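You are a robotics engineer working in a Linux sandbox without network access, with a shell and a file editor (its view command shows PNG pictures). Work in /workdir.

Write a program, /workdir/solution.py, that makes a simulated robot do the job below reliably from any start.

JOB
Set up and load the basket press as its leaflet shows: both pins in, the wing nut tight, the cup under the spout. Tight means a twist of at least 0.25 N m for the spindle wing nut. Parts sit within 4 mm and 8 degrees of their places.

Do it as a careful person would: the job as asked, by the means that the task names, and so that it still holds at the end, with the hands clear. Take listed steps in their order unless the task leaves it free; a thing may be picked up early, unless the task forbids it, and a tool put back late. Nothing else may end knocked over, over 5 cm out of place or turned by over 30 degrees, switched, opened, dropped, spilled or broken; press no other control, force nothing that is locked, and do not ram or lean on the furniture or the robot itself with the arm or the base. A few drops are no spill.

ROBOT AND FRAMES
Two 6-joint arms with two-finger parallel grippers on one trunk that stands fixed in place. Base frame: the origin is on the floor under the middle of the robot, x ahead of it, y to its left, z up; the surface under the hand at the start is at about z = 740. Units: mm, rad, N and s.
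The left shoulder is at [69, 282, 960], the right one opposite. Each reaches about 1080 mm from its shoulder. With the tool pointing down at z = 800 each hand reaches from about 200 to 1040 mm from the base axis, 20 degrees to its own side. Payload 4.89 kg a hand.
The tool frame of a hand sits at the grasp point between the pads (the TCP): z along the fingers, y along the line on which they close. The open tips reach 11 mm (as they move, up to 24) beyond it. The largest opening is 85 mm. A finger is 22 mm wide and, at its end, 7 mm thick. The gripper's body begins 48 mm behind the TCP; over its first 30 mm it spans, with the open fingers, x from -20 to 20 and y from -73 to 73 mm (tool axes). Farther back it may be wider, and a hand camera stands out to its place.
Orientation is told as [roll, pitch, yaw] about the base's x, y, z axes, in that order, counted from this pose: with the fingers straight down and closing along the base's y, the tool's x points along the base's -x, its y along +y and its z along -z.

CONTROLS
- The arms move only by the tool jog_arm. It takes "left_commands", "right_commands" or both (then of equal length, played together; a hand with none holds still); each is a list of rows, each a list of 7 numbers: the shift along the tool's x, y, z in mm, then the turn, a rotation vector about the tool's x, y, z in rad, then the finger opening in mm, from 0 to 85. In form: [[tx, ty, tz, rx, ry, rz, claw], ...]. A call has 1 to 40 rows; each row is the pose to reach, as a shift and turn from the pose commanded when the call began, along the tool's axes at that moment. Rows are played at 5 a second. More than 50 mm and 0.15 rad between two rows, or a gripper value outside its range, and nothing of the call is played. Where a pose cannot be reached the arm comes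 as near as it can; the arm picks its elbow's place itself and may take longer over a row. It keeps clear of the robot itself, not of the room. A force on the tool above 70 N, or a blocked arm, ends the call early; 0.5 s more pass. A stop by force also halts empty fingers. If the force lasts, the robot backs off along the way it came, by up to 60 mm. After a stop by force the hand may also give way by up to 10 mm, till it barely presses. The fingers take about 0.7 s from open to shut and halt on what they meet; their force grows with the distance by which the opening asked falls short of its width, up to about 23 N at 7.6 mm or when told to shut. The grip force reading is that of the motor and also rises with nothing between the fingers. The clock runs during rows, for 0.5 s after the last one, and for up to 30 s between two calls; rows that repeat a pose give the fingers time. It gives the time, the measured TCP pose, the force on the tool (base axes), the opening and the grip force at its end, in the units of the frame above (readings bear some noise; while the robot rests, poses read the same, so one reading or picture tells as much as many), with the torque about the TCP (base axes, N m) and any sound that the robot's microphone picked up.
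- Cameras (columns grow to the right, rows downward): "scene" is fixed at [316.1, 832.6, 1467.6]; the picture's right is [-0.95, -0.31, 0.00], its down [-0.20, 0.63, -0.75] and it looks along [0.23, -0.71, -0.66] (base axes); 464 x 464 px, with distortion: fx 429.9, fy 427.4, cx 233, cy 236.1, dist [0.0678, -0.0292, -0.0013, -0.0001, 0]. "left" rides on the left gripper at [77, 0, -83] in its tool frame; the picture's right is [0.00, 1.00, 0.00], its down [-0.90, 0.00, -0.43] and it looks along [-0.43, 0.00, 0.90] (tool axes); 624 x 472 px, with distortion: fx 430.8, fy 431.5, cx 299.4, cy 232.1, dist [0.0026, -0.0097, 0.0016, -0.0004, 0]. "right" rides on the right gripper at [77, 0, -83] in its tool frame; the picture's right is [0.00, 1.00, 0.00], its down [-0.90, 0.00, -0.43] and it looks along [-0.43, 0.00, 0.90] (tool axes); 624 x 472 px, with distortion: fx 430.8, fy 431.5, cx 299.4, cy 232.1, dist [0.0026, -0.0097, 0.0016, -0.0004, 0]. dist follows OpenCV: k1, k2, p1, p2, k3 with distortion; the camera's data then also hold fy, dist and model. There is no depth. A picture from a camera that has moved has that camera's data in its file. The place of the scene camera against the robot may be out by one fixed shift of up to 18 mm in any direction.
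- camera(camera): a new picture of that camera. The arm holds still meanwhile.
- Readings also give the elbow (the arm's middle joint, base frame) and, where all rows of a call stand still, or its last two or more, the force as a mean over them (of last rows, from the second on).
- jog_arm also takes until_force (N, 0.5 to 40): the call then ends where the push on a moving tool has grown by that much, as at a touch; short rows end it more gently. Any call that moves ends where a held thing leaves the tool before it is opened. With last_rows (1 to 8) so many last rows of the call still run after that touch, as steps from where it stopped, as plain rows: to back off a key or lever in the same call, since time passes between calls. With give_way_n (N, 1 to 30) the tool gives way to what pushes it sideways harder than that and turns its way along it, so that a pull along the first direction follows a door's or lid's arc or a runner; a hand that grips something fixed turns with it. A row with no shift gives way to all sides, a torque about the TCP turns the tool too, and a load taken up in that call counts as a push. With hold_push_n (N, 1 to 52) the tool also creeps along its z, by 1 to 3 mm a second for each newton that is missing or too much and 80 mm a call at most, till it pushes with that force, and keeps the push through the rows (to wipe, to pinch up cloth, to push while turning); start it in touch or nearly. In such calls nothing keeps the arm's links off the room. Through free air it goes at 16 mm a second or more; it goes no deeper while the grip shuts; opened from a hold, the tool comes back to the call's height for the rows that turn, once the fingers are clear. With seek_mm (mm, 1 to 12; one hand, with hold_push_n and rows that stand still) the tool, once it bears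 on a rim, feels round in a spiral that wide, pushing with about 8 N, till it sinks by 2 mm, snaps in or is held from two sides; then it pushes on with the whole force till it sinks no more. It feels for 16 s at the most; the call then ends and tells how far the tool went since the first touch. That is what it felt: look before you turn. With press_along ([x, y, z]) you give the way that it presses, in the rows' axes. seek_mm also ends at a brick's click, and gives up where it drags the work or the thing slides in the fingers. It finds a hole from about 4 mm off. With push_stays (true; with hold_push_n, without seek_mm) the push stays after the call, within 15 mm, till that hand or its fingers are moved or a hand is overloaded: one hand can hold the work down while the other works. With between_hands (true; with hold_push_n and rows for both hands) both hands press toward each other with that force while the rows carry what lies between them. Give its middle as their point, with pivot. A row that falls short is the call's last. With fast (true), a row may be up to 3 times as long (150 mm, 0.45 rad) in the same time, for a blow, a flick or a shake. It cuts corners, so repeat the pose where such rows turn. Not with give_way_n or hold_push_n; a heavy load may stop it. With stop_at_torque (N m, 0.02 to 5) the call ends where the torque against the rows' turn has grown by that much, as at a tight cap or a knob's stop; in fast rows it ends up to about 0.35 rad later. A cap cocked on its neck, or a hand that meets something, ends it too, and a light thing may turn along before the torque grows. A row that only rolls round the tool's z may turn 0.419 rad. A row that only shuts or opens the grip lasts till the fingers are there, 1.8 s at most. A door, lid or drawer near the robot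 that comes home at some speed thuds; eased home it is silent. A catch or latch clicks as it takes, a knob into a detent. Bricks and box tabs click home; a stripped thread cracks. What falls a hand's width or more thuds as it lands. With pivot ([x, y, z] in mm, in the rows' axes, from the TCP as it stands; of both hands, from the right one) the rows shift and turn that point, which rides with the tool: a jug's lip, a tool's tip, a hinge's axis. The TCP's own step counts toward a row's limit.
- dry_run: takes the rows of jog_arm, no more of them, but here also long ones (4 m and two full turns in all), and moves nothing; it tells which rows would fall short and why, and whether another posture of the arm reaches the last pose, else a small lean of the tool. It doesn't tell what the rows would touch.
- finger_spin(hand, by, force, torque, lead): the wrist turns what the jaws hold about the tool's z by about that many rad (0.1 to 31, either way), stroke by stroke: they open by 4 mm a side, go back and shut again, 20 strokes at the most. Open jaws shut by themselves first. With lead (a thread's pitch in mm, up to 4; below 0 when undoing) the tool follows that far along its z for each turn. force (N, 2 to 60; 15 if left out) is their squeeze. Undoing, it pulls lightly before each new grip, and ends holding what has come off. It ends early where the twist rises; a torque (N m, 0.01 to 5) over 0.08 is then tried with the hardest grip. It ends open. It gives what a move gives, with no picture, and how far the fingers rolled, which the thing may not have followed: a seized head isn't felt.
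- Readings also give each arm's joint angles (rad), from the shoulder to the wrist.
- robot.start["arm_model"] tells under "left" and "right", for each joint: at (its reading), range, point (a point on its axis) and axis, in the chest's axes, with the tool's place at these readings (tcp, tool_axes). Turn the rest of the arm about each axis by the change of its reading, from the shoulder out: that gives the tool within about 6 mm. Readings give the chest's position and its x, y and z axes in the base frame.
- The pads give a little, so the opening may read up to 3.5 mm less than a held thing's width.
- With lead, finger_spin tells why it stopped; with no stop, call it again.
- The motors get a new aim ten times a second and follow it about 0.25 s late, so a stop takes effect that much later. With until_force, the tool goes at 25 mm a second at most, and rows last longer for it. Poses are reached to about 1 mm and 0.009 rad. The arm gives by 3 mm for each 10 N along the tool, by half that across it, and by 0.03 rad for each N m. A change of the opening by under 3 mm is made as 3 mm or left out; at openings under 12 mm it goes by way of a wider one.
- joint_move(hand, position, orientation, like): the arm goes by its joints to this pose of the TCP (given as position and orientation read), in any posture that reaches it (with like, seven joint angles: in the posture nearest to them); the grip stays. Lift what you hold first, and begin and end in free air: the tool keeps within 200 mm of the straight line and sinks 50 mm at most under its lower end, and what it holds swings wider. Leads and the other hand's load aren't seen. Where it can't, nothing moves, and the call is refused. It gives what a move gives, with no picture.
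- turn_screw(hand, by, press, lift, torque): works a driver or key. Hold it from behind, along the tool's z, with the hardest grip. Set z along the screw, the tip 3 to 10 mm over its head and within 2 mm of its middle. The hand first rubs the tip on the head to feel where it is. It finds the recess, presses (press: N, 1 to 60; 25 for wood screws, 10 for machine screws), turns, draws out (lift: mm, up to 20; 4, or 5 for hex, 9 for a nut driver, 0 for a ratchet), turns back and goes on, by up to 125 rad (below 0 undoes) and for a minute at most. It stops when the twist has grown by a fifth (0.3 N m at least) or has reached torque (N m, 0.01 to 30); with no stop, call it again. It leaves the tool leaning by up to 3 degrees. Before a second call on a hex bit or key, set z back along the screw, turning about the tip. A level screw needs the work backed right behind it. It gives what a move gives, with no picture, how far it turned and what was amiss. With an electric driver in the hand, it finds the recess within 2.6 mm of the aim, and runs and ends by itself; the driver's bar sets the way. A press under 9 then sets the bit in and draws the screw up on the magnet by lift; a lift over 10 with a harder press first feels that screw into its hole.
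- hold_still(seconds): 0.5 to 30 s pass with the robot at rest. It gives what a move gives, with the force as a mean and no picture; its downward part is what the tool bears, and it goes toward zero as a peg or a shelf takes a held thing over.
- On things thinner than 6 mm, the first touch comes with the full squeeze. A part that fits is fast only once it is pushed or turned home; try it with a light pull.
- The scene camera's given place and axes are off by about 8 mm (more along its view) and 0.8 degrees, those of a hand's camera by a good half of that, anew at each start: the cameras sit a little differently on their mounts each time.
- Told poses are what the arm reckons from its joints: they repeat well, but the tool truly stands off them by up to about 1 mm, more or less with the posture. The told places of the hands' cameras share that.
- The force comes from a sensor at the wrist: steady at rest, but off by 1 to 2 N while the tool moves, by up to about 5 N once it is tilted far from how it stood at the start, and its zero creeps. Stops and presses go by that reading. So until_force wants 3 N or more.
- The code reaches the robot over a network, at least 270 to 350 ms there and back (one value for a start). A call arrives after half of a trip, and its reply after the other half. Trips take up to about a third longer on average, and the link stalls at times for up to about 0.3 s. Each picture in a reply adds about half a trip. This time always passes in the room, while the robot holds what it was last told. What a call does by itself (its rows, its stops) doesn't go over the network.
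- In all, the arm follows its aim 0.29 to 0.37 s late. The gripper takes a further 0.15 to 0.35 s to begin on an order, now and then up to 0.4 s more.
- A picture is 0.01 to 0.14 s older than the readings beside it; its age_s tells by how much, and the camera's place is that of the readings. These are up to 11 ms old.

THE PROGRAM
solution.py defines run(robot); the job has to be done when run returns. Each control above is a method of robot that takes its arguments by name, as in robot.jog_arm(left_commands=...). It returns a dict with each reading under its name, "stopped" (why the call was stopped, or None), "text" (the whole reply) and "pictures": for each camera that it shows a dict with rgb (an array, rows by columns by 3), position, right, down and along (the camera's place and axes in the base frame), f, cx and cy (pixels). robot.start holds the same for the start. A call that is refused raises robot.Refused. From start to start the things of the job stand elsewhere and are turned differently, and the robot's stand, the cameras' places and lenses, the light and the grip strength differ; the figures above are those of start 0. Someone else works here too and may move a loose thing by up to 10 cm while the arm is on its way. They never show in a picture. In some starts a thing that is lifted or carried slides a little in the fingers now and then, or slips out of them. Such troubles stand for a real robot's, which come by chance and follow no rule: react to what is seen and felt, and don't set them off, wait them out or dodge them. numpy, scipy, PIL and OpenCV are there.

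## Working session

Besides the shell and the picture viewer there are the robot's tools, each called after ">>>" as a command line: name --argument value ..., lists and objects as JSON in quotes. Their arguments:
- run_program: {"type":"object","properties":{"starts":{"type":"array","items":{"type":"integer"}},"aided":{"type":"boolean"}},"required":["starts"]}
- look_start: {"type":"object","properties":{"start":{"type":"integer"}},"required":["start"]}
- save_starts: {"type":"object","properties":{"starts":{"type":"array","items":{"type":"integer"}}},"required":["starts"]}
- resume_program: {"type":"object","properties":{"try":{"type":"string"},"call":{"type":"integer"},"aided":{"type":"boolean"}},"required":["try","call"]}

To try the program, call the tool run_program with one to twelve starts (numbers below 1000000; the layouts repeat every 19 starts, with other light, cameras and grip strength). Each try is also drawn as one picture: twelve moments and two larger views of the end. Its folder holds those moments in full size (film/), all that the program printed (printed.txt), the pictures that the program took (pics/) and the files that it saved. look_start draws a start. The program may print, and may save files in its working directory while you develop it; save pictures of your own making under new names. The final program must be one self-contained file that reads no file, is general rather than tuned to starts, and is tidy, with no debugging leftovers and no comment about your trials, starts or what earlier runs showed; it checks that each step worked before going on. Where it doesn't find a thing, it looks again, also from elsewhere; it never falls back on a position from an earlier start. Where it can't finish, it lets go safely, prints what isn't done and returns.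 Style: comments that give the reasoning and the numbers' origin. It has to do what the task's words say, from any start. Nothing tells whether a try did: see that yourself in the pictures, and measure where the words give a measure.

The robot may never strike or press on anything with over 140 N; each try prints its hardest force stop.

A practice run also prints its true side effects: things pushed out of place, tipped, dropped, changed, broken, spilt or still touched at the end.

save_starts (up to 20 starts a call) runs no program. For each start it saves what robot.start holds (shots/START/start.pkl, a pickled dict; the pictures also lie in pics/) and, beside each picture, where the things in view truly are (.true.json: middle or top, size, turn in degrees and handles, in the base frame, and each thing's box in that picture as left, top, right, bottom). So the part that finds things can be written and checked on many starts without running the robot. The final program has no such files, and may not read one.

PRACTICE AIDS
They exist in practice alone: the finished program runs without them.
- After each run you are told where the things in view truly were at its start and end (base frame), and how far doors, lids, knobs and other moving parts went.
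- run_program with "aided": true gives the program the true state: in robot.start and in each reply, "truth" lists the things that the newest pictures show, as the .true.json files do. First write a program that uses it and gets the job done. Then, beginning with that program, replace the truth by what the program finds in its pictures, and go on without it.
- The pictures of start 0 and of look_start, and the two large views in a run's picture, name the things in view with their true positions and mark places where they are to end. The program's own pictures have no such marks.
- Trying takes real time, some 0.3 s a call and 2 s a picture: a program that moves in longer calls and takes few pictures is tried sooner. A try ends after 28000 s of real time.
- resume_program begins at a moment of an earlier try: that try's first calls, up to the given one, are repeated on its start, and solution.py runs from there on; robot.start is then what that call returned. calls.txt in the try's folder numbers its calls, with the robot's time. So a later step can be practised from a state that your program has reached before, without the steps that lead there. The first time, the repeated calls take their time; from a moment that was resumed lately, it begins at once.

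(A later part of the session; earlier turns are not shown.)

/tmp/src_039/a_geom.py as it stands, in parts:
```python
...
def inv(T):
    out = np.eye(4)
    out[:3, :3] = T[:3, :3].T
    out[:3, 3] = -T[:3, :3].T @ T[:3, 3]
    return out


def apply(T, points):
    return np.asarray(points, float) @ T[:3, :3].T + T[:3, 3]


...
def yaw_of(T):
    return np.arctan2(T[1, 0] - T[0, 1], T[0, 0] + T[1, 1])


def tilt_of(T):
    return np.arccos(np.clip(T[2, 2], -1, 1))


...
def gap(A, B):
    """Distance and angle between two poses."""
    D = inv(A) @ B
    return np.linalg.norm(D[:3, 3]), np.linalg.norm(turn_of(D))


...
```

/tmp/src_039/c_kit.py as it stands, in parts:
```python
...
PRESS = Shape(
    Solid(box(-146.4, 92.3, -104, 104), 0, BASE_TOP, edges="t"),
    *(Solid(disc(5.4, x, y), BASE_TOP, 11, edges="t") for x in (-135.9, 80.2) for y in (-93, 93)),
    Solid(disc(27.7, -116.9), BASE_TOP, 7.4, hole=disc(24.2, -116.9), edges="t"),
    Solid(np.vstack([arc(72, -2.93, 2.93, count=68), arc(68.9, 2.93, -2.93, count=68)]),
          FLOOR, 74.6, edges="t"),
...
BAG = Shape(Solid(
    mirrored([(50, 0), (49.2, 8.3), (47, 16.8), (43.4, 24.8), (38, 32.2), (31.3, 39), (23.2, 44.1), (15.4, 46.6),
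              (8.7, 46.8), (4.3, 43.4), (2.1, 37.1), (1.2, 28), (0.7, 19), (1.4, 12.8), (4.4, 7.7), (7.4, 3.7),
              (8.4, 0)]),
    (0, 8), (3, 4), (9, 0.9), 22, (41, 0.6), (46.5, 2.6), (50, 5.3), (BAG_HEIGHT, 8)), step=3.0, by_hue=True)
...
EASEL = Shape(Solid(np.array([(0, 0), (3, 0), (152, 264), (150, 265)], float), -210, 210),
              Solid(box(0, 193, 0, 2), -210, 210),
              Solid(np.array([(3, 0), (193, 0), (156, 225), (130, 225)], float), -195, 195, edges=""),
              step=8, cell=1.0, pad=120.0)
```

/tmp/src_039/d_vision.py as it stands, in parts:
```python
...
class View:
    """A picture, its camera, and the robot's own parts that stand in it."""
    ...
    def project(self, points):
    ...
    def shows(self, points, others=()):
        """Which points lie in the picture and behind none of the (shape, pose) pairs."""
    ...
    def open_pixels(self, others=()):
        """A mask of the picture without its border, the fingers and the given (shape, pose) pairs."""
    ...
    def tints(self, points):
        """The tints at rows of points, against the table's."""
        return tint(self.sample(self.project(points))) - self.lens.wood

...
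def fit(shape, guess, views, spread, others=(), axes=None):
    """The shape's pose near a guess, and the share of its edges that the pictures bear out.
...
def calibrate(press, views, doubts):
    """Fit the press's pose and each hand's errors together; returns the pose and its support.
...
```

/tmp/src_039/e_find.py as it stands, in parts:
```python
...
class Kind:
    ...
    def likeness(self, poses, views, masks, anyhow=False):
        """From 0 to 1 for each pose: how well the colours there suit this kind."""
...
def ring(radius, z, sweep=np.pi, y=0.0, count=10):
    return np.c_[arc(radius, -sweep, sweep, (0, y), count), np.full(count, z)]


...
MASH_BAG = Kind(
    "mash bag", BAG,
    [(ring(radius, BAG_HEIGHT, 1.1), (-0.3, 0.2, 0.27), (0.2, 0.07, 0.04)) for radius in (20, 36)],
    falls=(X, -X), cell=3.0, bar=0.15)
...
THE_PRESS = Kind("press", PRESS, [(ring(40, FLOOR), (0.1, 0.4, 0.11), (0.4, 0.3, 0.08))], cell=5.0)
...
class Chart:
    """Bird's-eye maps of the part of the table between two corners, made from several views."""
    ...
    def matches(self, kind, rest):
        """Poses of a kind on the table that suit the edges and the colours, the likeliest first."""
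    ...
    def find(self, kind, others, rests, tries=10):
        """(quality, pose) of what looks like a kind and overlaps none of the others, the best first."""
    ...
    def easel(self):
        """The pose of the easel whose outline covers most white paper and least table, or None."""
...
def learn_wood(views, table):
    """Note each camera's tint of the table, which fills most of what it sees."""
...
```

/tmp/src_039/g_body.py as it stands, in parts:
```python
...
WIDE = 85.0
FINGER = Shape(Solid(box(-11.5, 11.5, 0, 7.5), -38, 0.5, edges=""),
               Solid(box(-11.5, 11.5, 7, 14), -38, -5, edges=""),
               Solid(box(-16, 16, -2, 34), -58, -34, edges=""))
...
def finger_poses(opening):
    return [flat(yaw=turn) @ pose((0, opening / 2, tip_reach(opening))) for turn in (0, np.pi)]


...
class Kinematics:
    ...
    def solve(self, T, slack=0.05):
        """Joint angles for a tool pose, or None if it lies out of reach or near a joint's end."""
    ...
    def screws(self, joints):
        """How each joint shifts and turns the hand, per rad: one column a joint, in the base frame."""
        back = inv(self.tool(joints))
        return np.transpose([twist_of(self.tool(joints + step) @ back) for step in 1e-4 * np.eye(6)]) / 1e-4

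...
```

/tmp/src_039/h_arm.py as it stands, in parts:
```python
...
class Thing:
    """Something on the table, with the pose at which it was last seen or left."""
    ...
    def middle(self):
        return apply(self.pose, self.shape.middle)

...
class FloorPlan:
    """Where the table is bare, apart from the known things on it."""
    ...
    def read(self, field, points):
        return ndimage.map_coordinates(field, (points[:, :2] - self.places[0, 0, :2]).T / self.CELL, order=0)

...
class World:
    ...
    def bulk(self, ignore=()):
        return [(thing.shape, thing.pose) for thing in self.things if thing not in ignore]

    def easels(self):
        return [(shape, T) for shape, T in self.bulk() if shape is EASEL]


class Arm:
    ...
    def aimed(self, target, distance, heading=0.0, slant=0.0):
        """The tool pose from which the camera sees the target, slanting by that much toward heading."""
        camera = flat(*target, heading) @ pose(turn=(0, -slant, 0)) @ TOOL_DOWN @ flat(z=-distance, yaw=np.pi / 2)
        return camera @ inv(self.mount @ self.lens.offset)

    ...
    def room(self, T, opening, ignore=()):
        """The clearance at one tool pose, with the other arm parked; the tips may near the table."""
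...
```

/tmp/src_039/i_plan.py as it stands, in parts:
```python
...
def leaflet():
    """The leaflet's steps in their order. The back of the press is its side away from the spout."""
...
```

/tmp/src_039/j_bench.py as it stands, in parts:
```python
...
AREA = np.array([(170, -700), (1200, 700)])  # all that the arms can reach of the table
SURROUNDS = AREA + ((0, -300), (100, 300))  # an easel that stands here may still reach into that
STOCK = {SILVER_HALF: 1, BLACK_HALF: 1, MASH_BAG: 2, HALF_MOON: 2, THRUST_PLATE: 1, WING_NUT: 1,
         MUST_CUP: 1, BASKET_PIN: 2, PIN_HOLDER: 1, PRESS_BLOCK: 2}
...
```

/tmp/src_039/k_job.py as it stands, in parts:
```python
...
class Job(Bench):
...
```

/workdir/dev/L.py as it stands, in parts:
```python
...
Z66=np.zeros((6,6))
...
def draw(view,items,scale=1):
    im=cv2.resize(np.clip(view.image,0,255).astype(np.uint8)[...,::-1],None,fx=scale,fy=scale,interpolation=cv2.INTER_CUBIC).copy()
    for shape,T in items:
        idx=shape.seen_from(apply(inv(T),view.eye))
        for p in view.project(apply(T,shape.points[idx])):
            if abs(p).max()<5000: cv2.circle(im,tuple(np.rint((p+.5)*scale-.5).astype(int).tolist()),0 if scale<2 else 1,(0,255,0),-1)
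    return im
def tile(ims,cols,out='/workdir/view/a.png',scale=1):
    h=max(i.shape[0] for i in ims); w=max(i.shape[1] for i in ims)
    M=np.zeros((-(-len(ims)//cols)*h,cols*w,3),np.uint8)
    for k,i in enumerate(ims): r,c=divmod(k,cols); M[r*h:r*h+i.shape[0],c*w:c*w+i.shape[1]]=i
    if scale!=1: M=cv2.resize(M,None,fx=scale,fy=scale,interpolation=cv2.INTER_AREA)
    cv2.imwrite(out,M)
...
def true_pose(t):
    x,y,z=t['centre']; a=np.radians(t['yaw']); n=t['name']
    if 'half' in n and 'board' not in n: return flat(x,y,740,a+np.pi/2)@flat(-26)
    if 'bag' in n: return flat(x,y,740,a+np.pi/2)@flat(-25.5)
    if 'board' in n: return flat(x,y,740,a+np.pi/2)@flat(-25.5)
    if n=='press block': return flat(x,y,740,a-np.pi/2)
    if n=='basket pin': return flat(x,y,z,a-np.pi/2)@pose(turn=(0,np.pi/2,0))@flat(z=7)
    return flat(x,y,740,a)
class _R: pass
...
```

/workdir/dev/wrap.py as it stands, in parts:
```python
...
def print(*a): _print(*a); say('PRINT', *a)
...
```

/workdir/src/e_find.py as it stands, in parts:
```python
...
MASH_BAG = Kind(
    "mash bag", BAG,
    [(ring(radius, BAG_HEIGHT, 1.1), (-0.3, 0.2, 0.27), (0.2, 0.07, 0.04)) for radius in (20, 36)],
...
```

View /workdir/runs/039_start135/film.png

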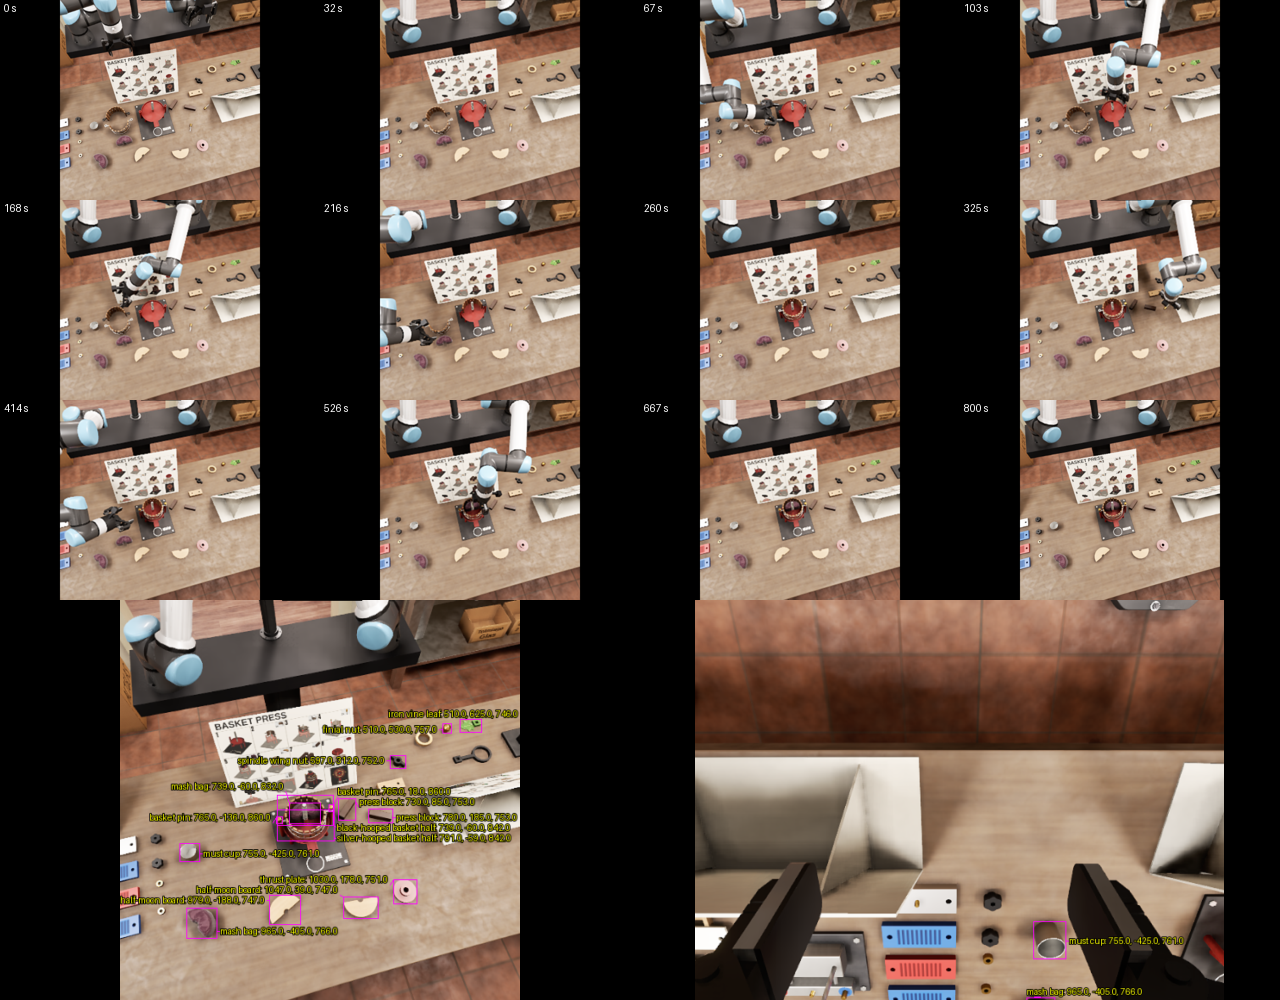

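```bash
cd /workdir; cat dev/L.py; ls runs/039_start135/pics | grep png | tr '\n' ' '; cat runs/039_start135/pics/302_right.json; sed -n 1,80p dev/t15.py
```

```text
# load the sources into one namespace, plus helpers for offline work
import pickle,glob,json,sys,time,os
for _f in sorted(glob.glob('/workdir/src/[a-z]_*.py')): exec(compile(open(_f).read(),_f,'exec'))
np.set_printoptions(precision=2,suppress=True,linewidth=170)
Z66=np.zeros((6,6))
def load_survey(n):
    L=pickle.load(open(f'/workdir/dev/surv/{n}.pkl','rb'))
    lens={s:Lens() for s in('left','right','scene')}
    views=[View(l['pic'],lens[l['side']],Z66,[(FINGER,l['tool']@T) for T in finger_poses(85)] if 'tool' in l else []) for l in L]
    truth={}
    for f in glob.glob(f'/workdir/shots/{n}/pics/*.true.json'):
        for t in json.load(open(f))['things']: truth[(t['name'],tuple(t['centre']))]=t
    for l in L:
        for t in l['truth'] or []: truth[(t['name'],tuple(t['centre']))]=t
    return views,lens,list(truth.values())
def draw(view,items,scale=1):
    im=cv2.resize(np.clip(view.image,0,255).astype(np.uint8)[...,::-1],None,fx=scale,fy=scale,interpolation=cv2.INTER_CUBIC).copy()
    for shape,T in items:
        idx=shape.seen_from(apply(inv(T),view.eye))
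        for p in view.project(apply(T,shape.points[idx])):
            if abs(p).max()<5000: cv2.circle(im,tuple(np.rint((p+.5)*scale-.5).astype(int).tolist()),0 if scale<2 else 1,(0,255,0),-1)
    return im
def tile(ims,cols,out='/workdir/view/a.png',scale=1):
    h=max(i.shape[0] for i in ims); w=max(i.shape[1] for i in ims)
    M=np.zeros((-(-len(ims)//cols)*h,cols*w,3),np.uint8)
    for k,i in enumerate(ims): r,c=divmod(k,cols); M[r*h:r*h+i.shape[0],c*w:c*w+i.shape[1]]=i
    if scale!=1: M=cv2.resize(M,None,fx=scale,fy=scale,interpolation=cv2.INTER_AREA)
    cv2.imwrite(out,M)
def calibrated_survey(n):
    views,lens,truth=load_survey(n)
    P,offs=pickle.load(open('/workdir/dev/surv/cal.pkl','rb'))[n]
    for k in lens: lens[k].offset=offs[k]
    return views,lens,truth,P
def true_pose(t):
    x,y,z=t['centre']; a=np.radians(t['yaw']); n=t['name']
    if 'half' in n and 'board' not in n: return flat(x,y,740,a+np.pi/2)@flat(-26)
    if 'bag' in n: return flat(x,y,740,a+np.pi/2)@flat(-25.5)
    if 'board' in n: return flat(x,y,740,a+np.pi/2)@flat(-25.5)
    if n=='press block': return flat(x,y,740,a-np.pi/2)
    if n=='basket pin': return flat(x,y,z,a-np.pi/2)@pose(turn=(0,np.pi/2,0))@flat(z=7)
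    return flat(x,y,740,a)
class _R: pass
def run_views(name,fresh=False):
    """Every picture of a run as a View (with .call .truth .side .tool .opening), the arms, and the press pose."""
    s,L=pickle.load(open(f'/workdir/runs/{name}/log.pkl','rb')); r=_R(); r.start=s; w=World(740.)
    arms={k:Arm(r,k,w) for k in('left','right')}; arms['left'].other,arms['right'].other=arms['right'],arms['left']
    out=[]
    for i,(n,k,rep) in enumerate(L):
        if n=='camera':
            a=arms[k['camera']]; v=View(rep['pictures'][a.side],a.lens,a.screws,a.fingers()+a.other.fingers())
            v.call,v.truth,v.side,v.told_tool,v.opening=i+1,rep.get('truth'),a.side,a.told,a.opening; out.append(v)
        elif rep:
            for a in arms.values(): a.note(rep)
    f=f'/workdir/runs/{name}/cal.pkl'
    if fresh or not os.path.exists(f):
        V=out[:22]; learn_wood(V[:12],740); P=Chart(V[:12],*AREA,740).matches(THE_PRESS,THE_PRESS.rests[0])[0]; P=fit(PRESS,P,V[:12],(5,5,0.01,1e-5,1e-5,0.04))[0]
        P,s1=calibrate(P,V[:12],(6,3,1.5)); P,s2=calibrate(P,V,(4,2,1,0)); pickle.dump((P,s1,s2,[vars(a.lens) for a in arms.values()]),open(f,'wb'))
    P,s1,s2,ls=pickle.load(open(f,'rb'))
    for a,l in zip(arms.values(),ls): vars(a.lens).update(l)
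    for v in out: v.tool=v.lens.correction(v.screws)@v.told_tool
    return out,arms,P,(s1,s2)

def plan_from(plan, things):
    class C:
        grid = staticmethod(lambda cell: np.array(plan[0], float)); bare = staticmethod(lambda cell: np.array(plan[1]) > 0)
    return FloorPlan(C, [t for t in things if not t.kind and t.shape in (PRESS, EASEL)])
000_left.png 000_right.png 000_scene.png 004_left.png 006_left.png 009_left.png 011_left.png 014_left.png 016_left.png 020_right.png 023_right.png 025_right.png 028_right.png 030_right.png 033_right.png 036_right.png 038_right.png 041_right.png 044_right.png 046_right.png 051_left.png 054_left.png 058_left.png 061_left.png 063_left.png 066_left.png 072_left.png 074_left.png 078_left.png 085_left.png 089_right.png 094_right.png 097_right.png 100_right.png 109_right.png 113_left.png 115_left.png 121_left.png 123_left.png 127_left.png 134_left.png 137_left.png 139_left.png 144_left.png 146_left.png 155_right.png 157_right.png 162_right.png 165_right.png 168_right.png 175_right.png 177_right.png 182_right.png 184_right.png 188_right.png 194_right.png 202_left.png 206_right.png 208_right.png 210_right.png 212_right.png 214_right.png 218_left.png 220_left.png 222_left.png 224_left.png 226_left.png 229_left.png 231_left.png 234_right.png 236_right.png 238_right.png 240_right.png 242_right.png 245_right.png 248_left.png 250_left.png 254_left.png 256_left.png 260_right.png 262_right.png 265_left.png 267_left.png 269_left.png 272_left.png 275_right.png 277_right.png 279_right.png 282_left.png 285_left.png 287_left.png 289_left.png 291_left.png 293_left.png 296_right.png 298_right.png 300_right.png 302_right.png 304_right.png 307_right.png {"position": [667.5, -170.3, 1165.2], "right": [0.0096, 0.9999, 0.0045], "down": [0.8764, -0.0105,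 0.4814], "along": [0.4815, -0.0007, -0.8764], "f": 430.8, "cx": 299.4, "cy": 232.1, "fy": 431.5, "dist": [0.0026, -0.0097, 0.0016, -0.0004, 0], "model": "radial", "age_s": 0.034}# planning for parts that have come to rest against something
_s=open("/workdir/dev/t14.py").read(); exec(_s[:_s.rindex("if __na"+"me__")])
def real_job(run,k):
    S=pickle.load(open(f'/workdir/runs/{run}/state{k}.pkl','rb'))
    s=pickle.load(open('/workdir/shots/0/start.pkl','rb')); s.update(S['start'])
    return job_of(dict(state=S,start=s,plan=S['plan']))
RUNS=sorted(os.path.basename(os.path.dirname(f)) for f in glob.glob('/workdir/runs/026_*/state8.pkl'))
def case(seed):
    rng=np.random.default_rng(seed); k=rng.choice([2,2,2,2,4,6,8,8,10,11,12,12,0]); 
    while not os.path.exists(f'/workdir/runs/{(run:=rng.choice(RUNS))}/state{k}.pkl'): pass
    job=real_job(run,k); w=job.world; K=job.places[k].kind
    t=next(t for t in w.things if t.kind is K and not t.place); w.things.remove(t); balls=t.balls()
    for _ in range(1000):
        rest=K.rests[0 if rng.random()<.6 else rng.integers(len(K.rests))].pose
        p=t.middle+(w.press.middle-t.middle)*rng.random()+rng.normal(size=3)*50
        T=flat(p[0],p[1],w.table,rng.uniform(0,7))@rest; way=level(rng.uniform(0,7))
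        if w.clearance(moved(T,balls))<5: continue
        for _ in range(60):
            c=w.clearance(moved(T,balls))
            if c<.6: break
            T=shifted(T,way*min(c,5))
        if c<.6 and w.floor_plan.bare_room(apply(T,K.shape.middle)[None])[0]>=0 and T[0,3]>220:
            near=min(w.things,key=lambda o:o.shape.distance(apply(inv(o.pose)@T,balls[:,:3])).min())
            return job,K,T,f"{run} {K.name} at {apply(T,K.shape.middle).round()} {'up' if K.upright(T) else 'fallen'} by {near.kind.name if near.kind else 'easel' if near.shape is EASEL else 'press'}"
if __name__=='__main__':
    for seed in eval(sys.argv[1]):
        t0=time.time(); job,K,T,text=case(seed); print(seed,text,':',plan_line(job,K,T),'(%.0fs)'%(time.time()-t0),flush=True)
```

>>> save_starts --starts '[134,135]'

```text
shots/134: start.pkl, pics/000_scene.true.json, pics/000_right.true.json, pics/000_left.true.json
shots/135: start.pkl, pics/000_scene.true.json, pics/000_right.true.json, pics/000_left.true.json
```

```bash
cd /workdir; python - <<'E'
exec(open('dev/L.py').read())
ims=[cv2.imread(f'runs/039_start135/pics/{n}.png') for n in ('155_right','188_right','194_right','202_left','206_right','208_right')]
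tile(ims,3,scale=0.8)
E
```

```text
(no output)
```

View /workdir/view/a.png

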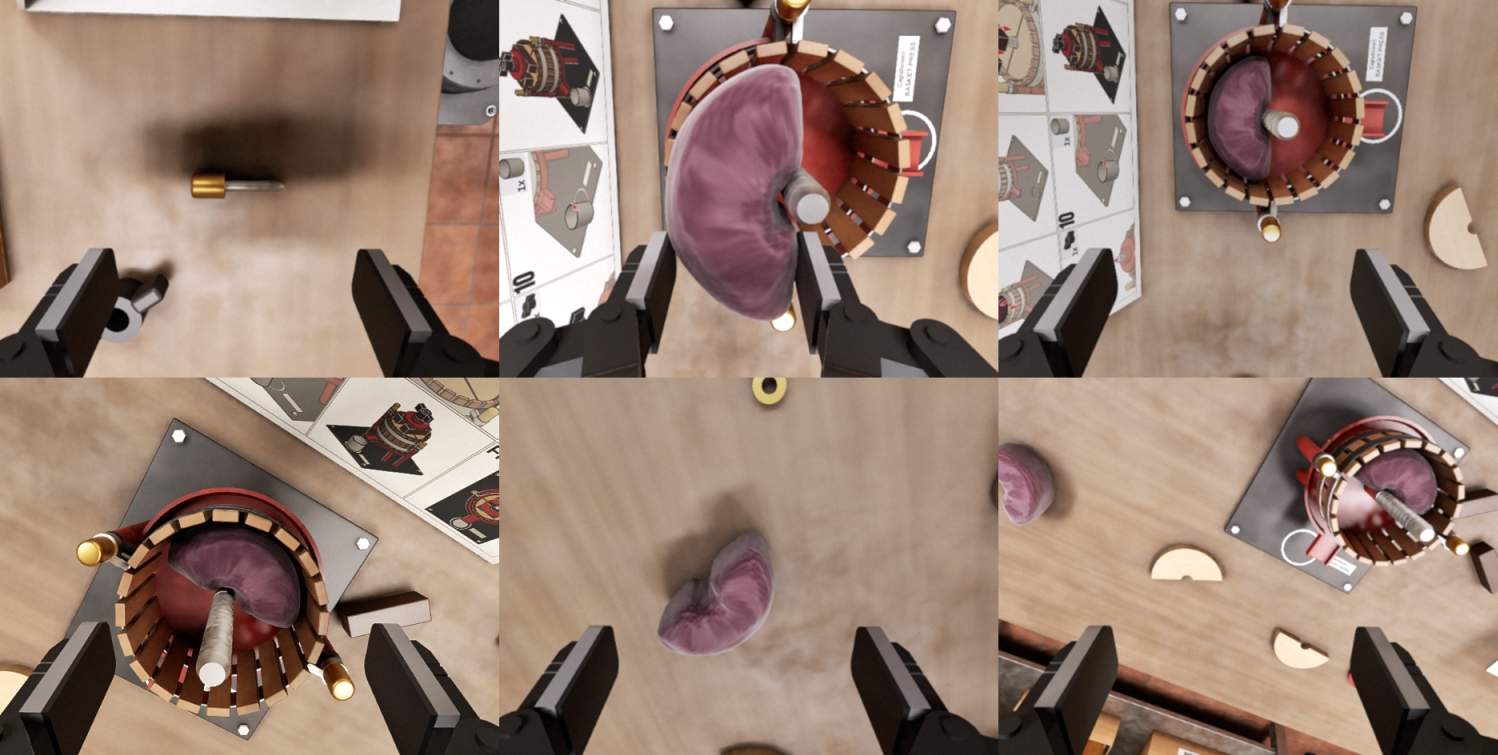

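```bash
cd /workdir; cat >> dev/L.py <<'E'

def pic_views(name):
    """Views of a run of the final build, from its pics folder."""
    n=name.split('start')[1]; s=pickle.load(open(f'/workdir/shots/{n}/start.pkl','rb')); r=_R(); r.start=s; w=World(740.)
    arms={k:Arm(r,k,w) for k in('left','right')}; arms['left'].other,arms['right'].other=arms['right'],arms['left']
    out=[]
    for f in sorted(glob.glob(f'/workdir/runs/{name}/pics/*.png')):
        call,side=os.path.basename(f)[:-4].split('_')
        if call=='000': continue
        pic=json.load(open(f[:-3]+'json')); pic['rgb']=cv2.imread(f)[...,::-1]; a=arms[side]
        tool=View(pic,a.lens,Z66).told@inv(a.mount); j=a.kinematics.solve(tool,-0.15)
        v=View(pic,a.lens,a.kinematics.screws(j) if j is not None else Z66,[(FINGER,tool@T) for T in finger_poses(85)])
        v.call,v.side,v.told_tool=int(call),side,tool; out.append(v)
    f=f'/workdir/runs/{name}/cal.pkl'
    if not os.path.exists(f):
        V=out[:22]; learn_wood(V[:12],740); P=Chart(V[:12],*AREA,740).matches(THE_PRESS,THE_PRESS.rests[0])[0]; P=fit(PRESS,P,V[:12],(5,5,0.01,1e-5,1e-5,0.04))[0]
        P,s1=calibrate(P,V[:12],(6,3,1.5)); P,s2=calibrate(P,V,(4,2,1,0)); pickle.dump((P,s1,s2,[vars(a.lens) for a in arms.values()]),open(f,'wb'))
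    P,s1,s2,ls=pickle.load(open(f,'rb'))
    for a,l in zip(arms.values(),ls): vars(a.lens).update(l)
    return out,arms,P,(s1,s2)
E
python - <<'E'
exec(open('dev/L.py').read())
V,arms,P,s=pic_views('039_start135'); print(P[:3,3],s,[a.lens.wood for a in arms.values()])
T=true_pose(dict(name='mash bag',centre=(965,-405,766),yaw=29))
ch=Chart(V[:22],*AREA,740)
for q,U in ch.find(MASH_BAG,[(PRESS,P)],MASH_BAG.rests[:1])[:3]: print(round(q,2),apply(U,BAG.middle),np.degrees(yaw_of(U))-90)
ims=[]
for v in V:
    if v.shows(apply(T,BAG.middle)[None])[0]:
        U,sup=fit(BAG,T,[v],(3,3,.1,1e-5,1e-5,.08)); 
        print(v.call,v.side,'d',np.linalg.norm(v.eye-T[:3,3]).round(),'sup %.2f'%sup,apply(U,BAG.middle)-apply(T,BAG.middle),'like',MASH_BAG.likeness([U],[v],[v.open_pixels()]),np.median(v.tints(apply(U,ring(28,52,1.1)[None]))[0],0))
        c=v.project(apply(T,BAG.middle)).astype(int); im=cv2.copyMakeBorder(draw(v,[(BAG,T)],2),*[400]*4,cv2.BORDER_CONSTANT); ims.append(im[2*c[1]+220:2*c[1]+580,2*c[0]+220:2*c[0]+580])
tile(ims[:20],5,scale=.8)
E
```

```text
[764.94 -60.14 739.76] (0.8089606429825905, 0.8053155811637952) [array([ 5.11,  0.16, -0.16], dtype=float32), array([ 5.06,  0.15, -0.11], dtype=float32)]
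0.24 [ 886.06 -267.29  766.  ] 88.7125350758003
0.16 [ 951.35 -420.83  766.  ] 74.95589225829852
0.06 [ 981.29 -408.94  766.  ] -187.9964889676686
28 right d 531.0 sup 0.38 [-0.34  0.52 -0.  ] like [0.54] [-0.15  0.17  0.23]
30 right d 531.0 sup 0.43 [-0.74 -0.2   0.  ] like [0.65] [-0.21  0.2   0.24]
33 right d 613.0 sup 0.41 [-0.28  0.28  0.  ] like [0.37] [-0.08  0.15  0.23]
123 left d 662.0 sup 0.46 [-0.4   0.12 -0.  ] like [0.11] [ 0.21 -0.04  0.18]
127 left d 620.0 sup 0.57 [ 0.38 -1.08  0.  ] like [0.3] [ 0.18 -0.04  0.18]
177 right d 312.0 sup 0.42 [-0.28  0.6  -0.  ] like [0.5] [-0.31  0.11  0.21]
182 right d 326.0 sup 0.27 [ 0.06 -0.27  0.  ] like [0.1] [-1.26 -0.01  0.03]
206 right d 251.0 sup 0.45 [-0.45 -0.43 -0.  ] like [0.71] [-0.31  0.22  0.24]
208 right d 531.0 sup 0.38 [-0.    0.77 -0.  ] like [0.48] [-0.07  0.16  0.23]
210 right d 532.0 sup 0.44 [-0.42 -0.12  0.  ] like [0.65] [-0.24  0.2   0.24]
212 right d 613.0 sup 0.40 [-0.79  0.03 -0.  ] like [0.36] [-0.01  0.15  0.22]
302 right d 591.0 sup 0.39 [ 0.22  0.71 -0.  ] like [0.26] [-0.02  0.08  0.2 ]
304 right d 535.0 sup 0.44 [-0.53 -0.29  0.  ] like [0.61] [-0.19  0.18  0.24]
```

View /workdir/view/a.png

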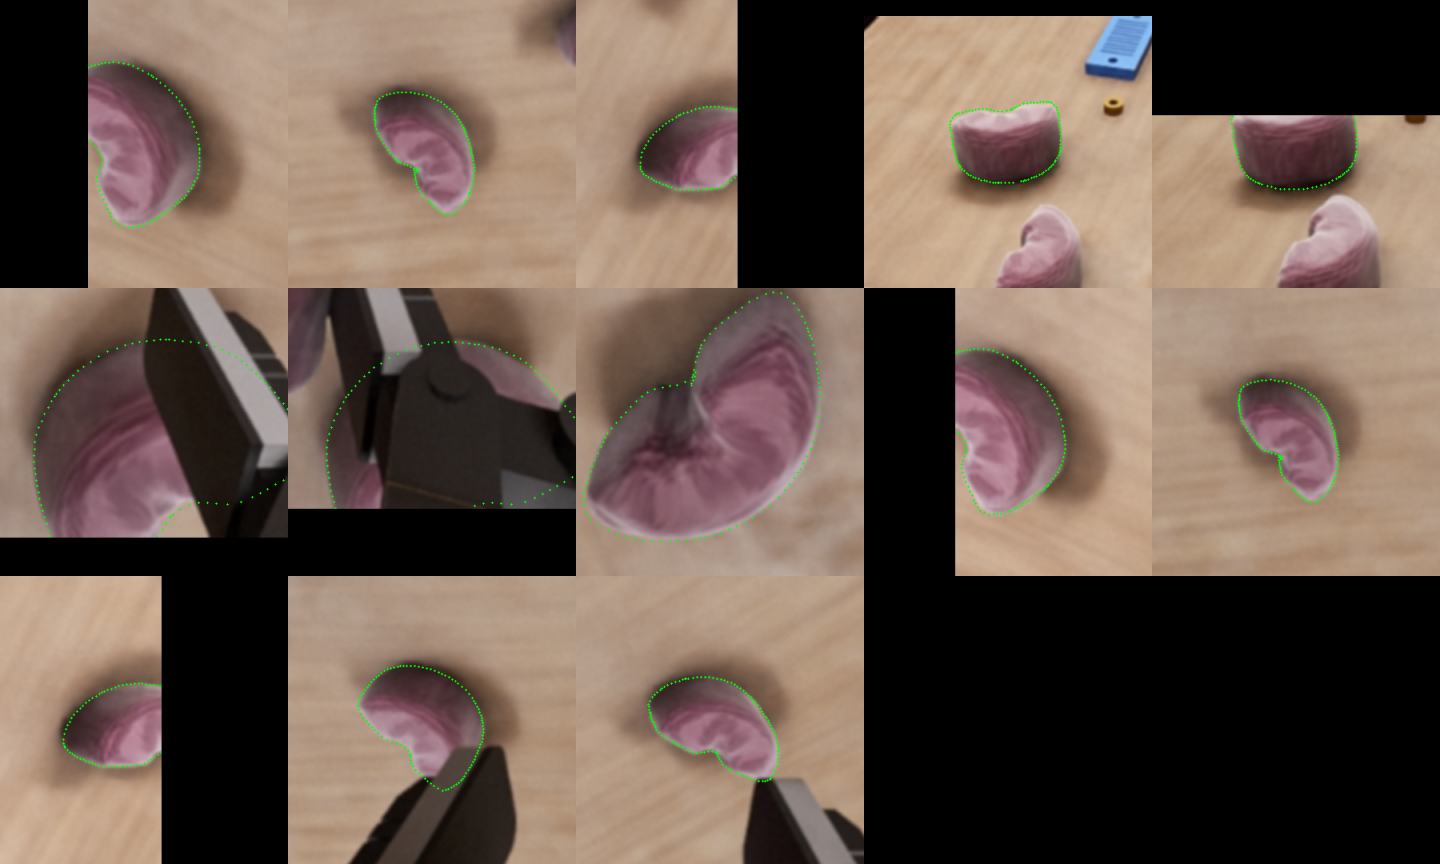

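```bash
cd /workdir; cat dev/fake.py | head -60; sed -n 1,40p dev/t14.py; python - <<'E'
exec(open('dev/L.py').read())
V,arms,P,s=pic_views('039_start135')
T=true_pose(dict(name='mash bag',centre=(965,-405,766),yaw=29))
B={v.call:v for v in V}
print([ (v.call) for v in V[:24]])
for name,vs in (('survey',V[:22]),('review',[v for v in V if 208<=v.call<=256]),('s60',[v for v in V if 257<=v.call<=280]),('s-50',[v for v in V if 281<=v.call])):
    ch=Chart(vs,*AREA,740,[(PRESS,P)])
    M=ch.matches(MASH_BAG,MASH_BAG.rests[0])
    print(name,len(vs),len(M),[(k,np.round(gap(U,T),2)) for k,U in enumerate(M) if gap(U,T)[0]<25][:8])
    print([(round(q,2),apply(U,BAG.middle).round(),round(np.degrees(yaw_of(U))-90),round(tilt_of(U),1)) for q,U in ch.find(MASH_BAG,[(PRESS,P)],MASH_BAG.rests,6)[:3]])
r=MASH_BAG.rests[0]; print(len(r.points),np.unique(r.points[:,2],return_counts=True))
E
```

```text
# a kinematic stand-in for the robot, to catch plain mistakes before a run
import pickle,sys,glob,numpy as np
from scipy.spatial.transform import Rotation as Rot
exec(''.join(open(f).read() for f in sorted(glob.glob('/workdir/src/[a-z]_*.py'))))
class Fake:
    Refused=RuntimeError
    def __init__(s,n):
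        s.start=pickle.load(open(f'/workdir/shots/{n}/start.pkl','rb')); s.r=dict(s.start); s.r['stopped']=None
        w=World(740); s.a={k:Arm(s,k,w) for k in('left','right')}; s.rows=0; s.T={k:a.told for k,a in s.a.items()}
    def jog_arm(s,**k):
        for side in s.a:
            if side+'_commands' in k:
                a=s.a[side]; prev=np.eye(4); rows=k[side+'_commands']; assert len(rows)<=40
                for r in rows:
                    D=pose(r[:3],r[3:6]); d,an=gap(prev,D); assert d<=50 and an<=0.15,(d,an); prev=D; s.rows+=1
                T=s.T[side]=s.T[side]@D; q=a.kinematics.solve(T,0)
                s.r[side+'_position']=T[:3,3]; s.r[side+'_orientation']=Rot.from_matrix((T@TOOL_DOWN)[:3,:3]).as_euler('xyz'); s.r[side+'_joint angles']=np.insert(q,2,0); s.r[side+'_opening']=r[6]
                print(side,len(rows),T[:3,3].round(),q.round(2))
        return s.r
    def camera(s,camera): return s.start
if __name__=='__main__':
    job=Job(Fake(int(sys.argv[1])))
    job.park(job.arms[1])
    print(len(job.sweep_table()))
# planning for the recorded drop cases
exec(open('/workdir/dev/cases.py').read())
F='/workdir/dev/found.pkl'
def found():
    if os.path.exists(F): return pickle.load(open(F,'rb'))
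    out=[]; plans={}
    for n,c in enumerate(load_cases()):
        K=c['K']; bulk=[(t.shape,t.pose) for t in c['things'] if t.margin<10]
        q,T=Hunt(K,c['C'],c['table'],bulk).identify(pose(c['mid']-K.shape.middle),c['C'])
        if c['run'] not in plans:
            plans[c['run']]=Chart(c['survey'],*AREA,c['table'],[b for b in bulk if b[0] is EASEL]).bare([Thing(KINDS[k].shape,U) for k,U,i in c['first']])
            start=pickle.load(open(f"/workdir/runs/{c['run']}/log.pkl",'rb'))[0]
        out.append(dict(n=n,kind=KINDS.index(K),T=T,q=q,state=c['state'],plan=plans[c['run']],start=start,err=np.linalg.norm(apply(T,K.shape.middle)-c['mid'])))
    pickle.dump(out,open(F,'wb')); return out
def job_of(f):
    S=f['state']; r=_R(); r.start=f['start']; job=Job(r); w=job.world; w.table=S['table']; w.unseen=0; w.things=[]
    for kk,T,m,p in S['things']:
        if m>10: continue
        t=Thing(PRESS if kk=='P' else EASEL if kk=='E' else KINDS[kk].shape,T,None if isinstance(kk,str) else KINDS[kk],m)
        if p is not None: t.place=job.places[p]; job.places[p].thing=t; t.place.done=True
        w.things.append(t)
    w.press=w.things[0]; w.floor_plan=plan_from(f['plan'],w.things)
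    for a,(l,mount) in zip(job.arms,S['lens']): vars(a.lens).update(l); a.mount=mount
    return job
def plan_line(job,K,T):
    w=job.world; pl=next(p for p in job.places if p.kind is K)
    for t in w.things:
        if t.kind is K: t.kind=None
    t=Thing(K.shape,T,K); w.things.append(t); line=''
    if pl.drop: job.aim_beside_twin(pl,False)
    for k in range(4):
        try: m,t,d=job.choose(pl)
        except Trouble: return line+'STUCK'
        line+=f'{m.__name__} '
        if m==job.make_way: line+=f'{(d[1]-d[0].pose)[:3,3].round()} > '; d[0].pose=d[1]; continue
        if m==job.drag: line+=f'{d[2][:3,3].round()} > '; t.pose=d[2]@t.pose; continue
        line+=f'{d[0].side[0]} w{d[1].width} c{d[1].cost+taking_cost(d[0],t,d[1]):.1f} lean {np.degrees(slant_of(t.pose@d[1].tool)):.0f} '
        if m!=job.move_over: return line
        t.pose=d[2]; line+='> '
    return line
[4, 6, 9, 11, 14, 16, 20, 23, 25, 28, 30, 33, 36, 38, 41, 44, 46, 51, 54, 58, 61, 63, 66, 72]
survey 22 73 [(0, array([15.37,  0.77])), (1, array([24.63,  0.41])), (32, array([24.11,  0.18])), (40, array([23.35,  0.53])), (51, array([18.81,  0.18]))]
[(np.float64(0.16), array([ 951., -421.,  766.]), 75, np.float64(0.0)), (np.float64(0.11), array([ 887., -243.,  766.]), -90, np.float64(0.0))]
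review 21 43 [(0, array([15.46,  0.29])), (1, array([12.8 ,  0.77])), (2, array([22.09,  0.41])), (21, array([24.11,  0.18])), (25, array([23.35,  0.53])), (29, array([18.81,  0.18]))]
[(np.float64(0.32), array([ 964., -405.,  766.]), 32, np.float64(0.0)), (np.float64(0.08), array([ 942., -437.,  766.]), -119, np.float64(0.0))]
s60 9 300 [(10, array([15.37,  0.77])), (49, array([15.12,  0.53])), (65, array([24.11,  0.18]))]
[(np.float64(0.28), array([ 918., -656.,  766.]), -91, np.float64(0.0)), (np.float64(0.17), array([1015.,  171.,  766.]), 80, np.float64(0.0)), (np.float64(0.16), array([867., 620., 765.]), -191, np.float64(1.6))]
s-50 12 38 [(0, array([22.09,  0.41]))]
[(np.float64(0.1), array([ 965., -398.,  765.]), 62, np.float64(1.6)), (np.float64(0.05), array([ 941., -437.,  766.]), -120, np.float64(0.0))]
80 (array([18.]), array([80]))
```

```bash
cd /workdir; cat >> dev/L.py <<'E'

def pic_job(name, V, arms, P):
    """The job as it is after the survey (without track_down)."""
    job=Job(arms['left'].robot); w=job.world; views=V[:22]
    for a in job.arms: a.lens=arms[a.side].lens
    w.press=Thing(PRESS,P); w.things=[w.press]; w.table=P[2,3]
    while len(w.things)<5:
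        T=Chart(views[:12],*SURROUNDS,w.table,w.bulk([w.press])).easel()
        if T is None: break
        w.things.append(Thing(EASEL,T,margin=3.0))
    chart=Chart(views,*AREA,w.table,w.easels())
    for kind in STOCK:
        finds=chart.find(kind,w.bulk(),kind.rests[:1])[:STOCK[kind]]
        w.things+=[Thing(kind.shape,T,kind) for q,T in finds if q>kind.bar]
    w.floor_plan=FloorPlan(Chart(views,*SURROUNDS,w.table,w.easels()),w.things); w.unseen=0
    job.old_views,job.old_poses=views,{t:t.pose for t in w.things if t.kind}
    return job
E
cat > /tmp/t.py <<'E'
exec(open('dev/L.py').read())
V,arms,P,s=pic_views('039_start135'); job=pic_job('039_start135',V,arms,P); w=job.world
for t in w.things: print(t.kind.name if t.kind else '-',t.middle.round())
bag=min(w.things,key=lambda t:np.linalg.norm(t.middle-(965,-405,766))); w.things.remove(bag)
p=np.array((965,-405,766.)); arm=job.arms[1]
for unseen in (0,82):
    w.unseen=unseen
    for d in (260,330,400):
        print(unseen,d,[sum(arm.room(arm.aimed(p,d,h,sl),WIDE)>20 for h in np.arange(12)*np.pi/6) for sl in (-.5,-.15,.2,.55)])
fp=w.floor_plan
im=np.dstack([np.clip(fp.room*3,0,255),np.clip(fp.broad*2,0,255),(fp.broad<0)*255]).astype(np.uint8)
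for t in w.things+[bag]: c=((t.middle-fp.places[0,0])[:2]/4).astype(int); cv2.circle(im,(int(c[1]),int(c[0])),3,(255,255,255),-1)
cv2.imwrite('view/a.png',cv2.resize(im,None,fx=2,fy=2,interpolation=cv2.INTER_NEAREST))
E
python /tmp/t.py
```

```text
- [792. -60. 838.]
- [829. 559. 872.]
- [539. -57. 872.]
- [ 526. -849.  872.]
silver-hooped half [ 808. -275.  776.]
black-hooped half [ 709. -287.  776.]
mash bag [ 952. -421.  766.]
half-moon board [1046.   38.  747.]
half-moon board [ 979. -188.  747.]
thrust plate [1030.  178.  751.]
wing nut [597. 311. 751.]
cup [ 754. -425.  761.]
pin [799. 295. 747.]
pin [908. 145. 747.]
pin block [685. 255. 751.]
press block [779. 185. 752.]
press block [730.  85. 752.]
0 260 [np.int64(1), np.int64(4), np.int64(4), np.int64(5)]
0 330 [np.int64(2), np.int64(4), np.int64(2), np.int64(5)]
0 400 [np.int64(3), np.int64(4), 0, np.int64(5)]
82 260 [np.int64(0), np.int64(0), np.int64(0), np.int64(0)]
82 330 [np.int64(1), np.int64(1), np.int64(0), np.int64(0)]
82 400 [np.int64(2), np.int64(2), 0, np.int64(2)]
```

View /workdir/view/a.png

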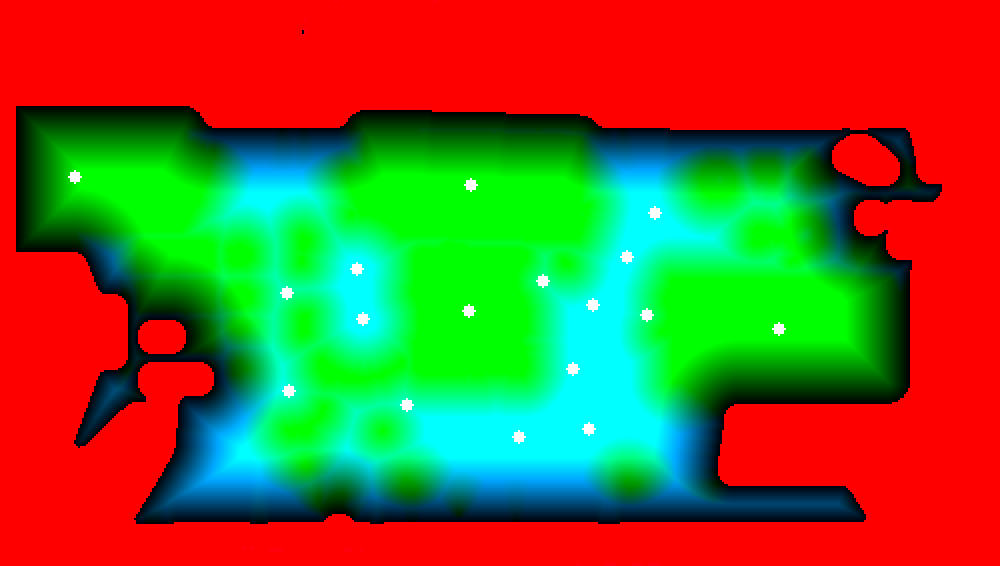

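```bash
cd /workdir; cat > /tmp/t.py <<'E'
exec(open('dev/L.py').read())
V,arms,P,s=pic_views('039_start134'); print(P[:3,3],np.degrees(yaw_of(P)))
pl=leaflet()
sel=[v for v in V if v.call>300 and v.call<470]
ims=[]
for v in sel:
    c=v.project(apply(P,(0,0,130))); 
    im=cv2.resize(np.clip(v.image,0,255).astype(np.uint8)[...,::-1],None,fx=.4,fy=.4,interpolation=cv2.INTER_AREA).copy(); cv2.putText(im,f'{v.call}{v.side[0]}',(3,14),0,.5,(0,255,0),1); ims.append(im)
print(len(ims)); tile(ims[:56],8,scale=.85)
E
python /tmp/t.py
```

```text
[635.3  -39.5  740.29] -0.0005376091800275749
48
```

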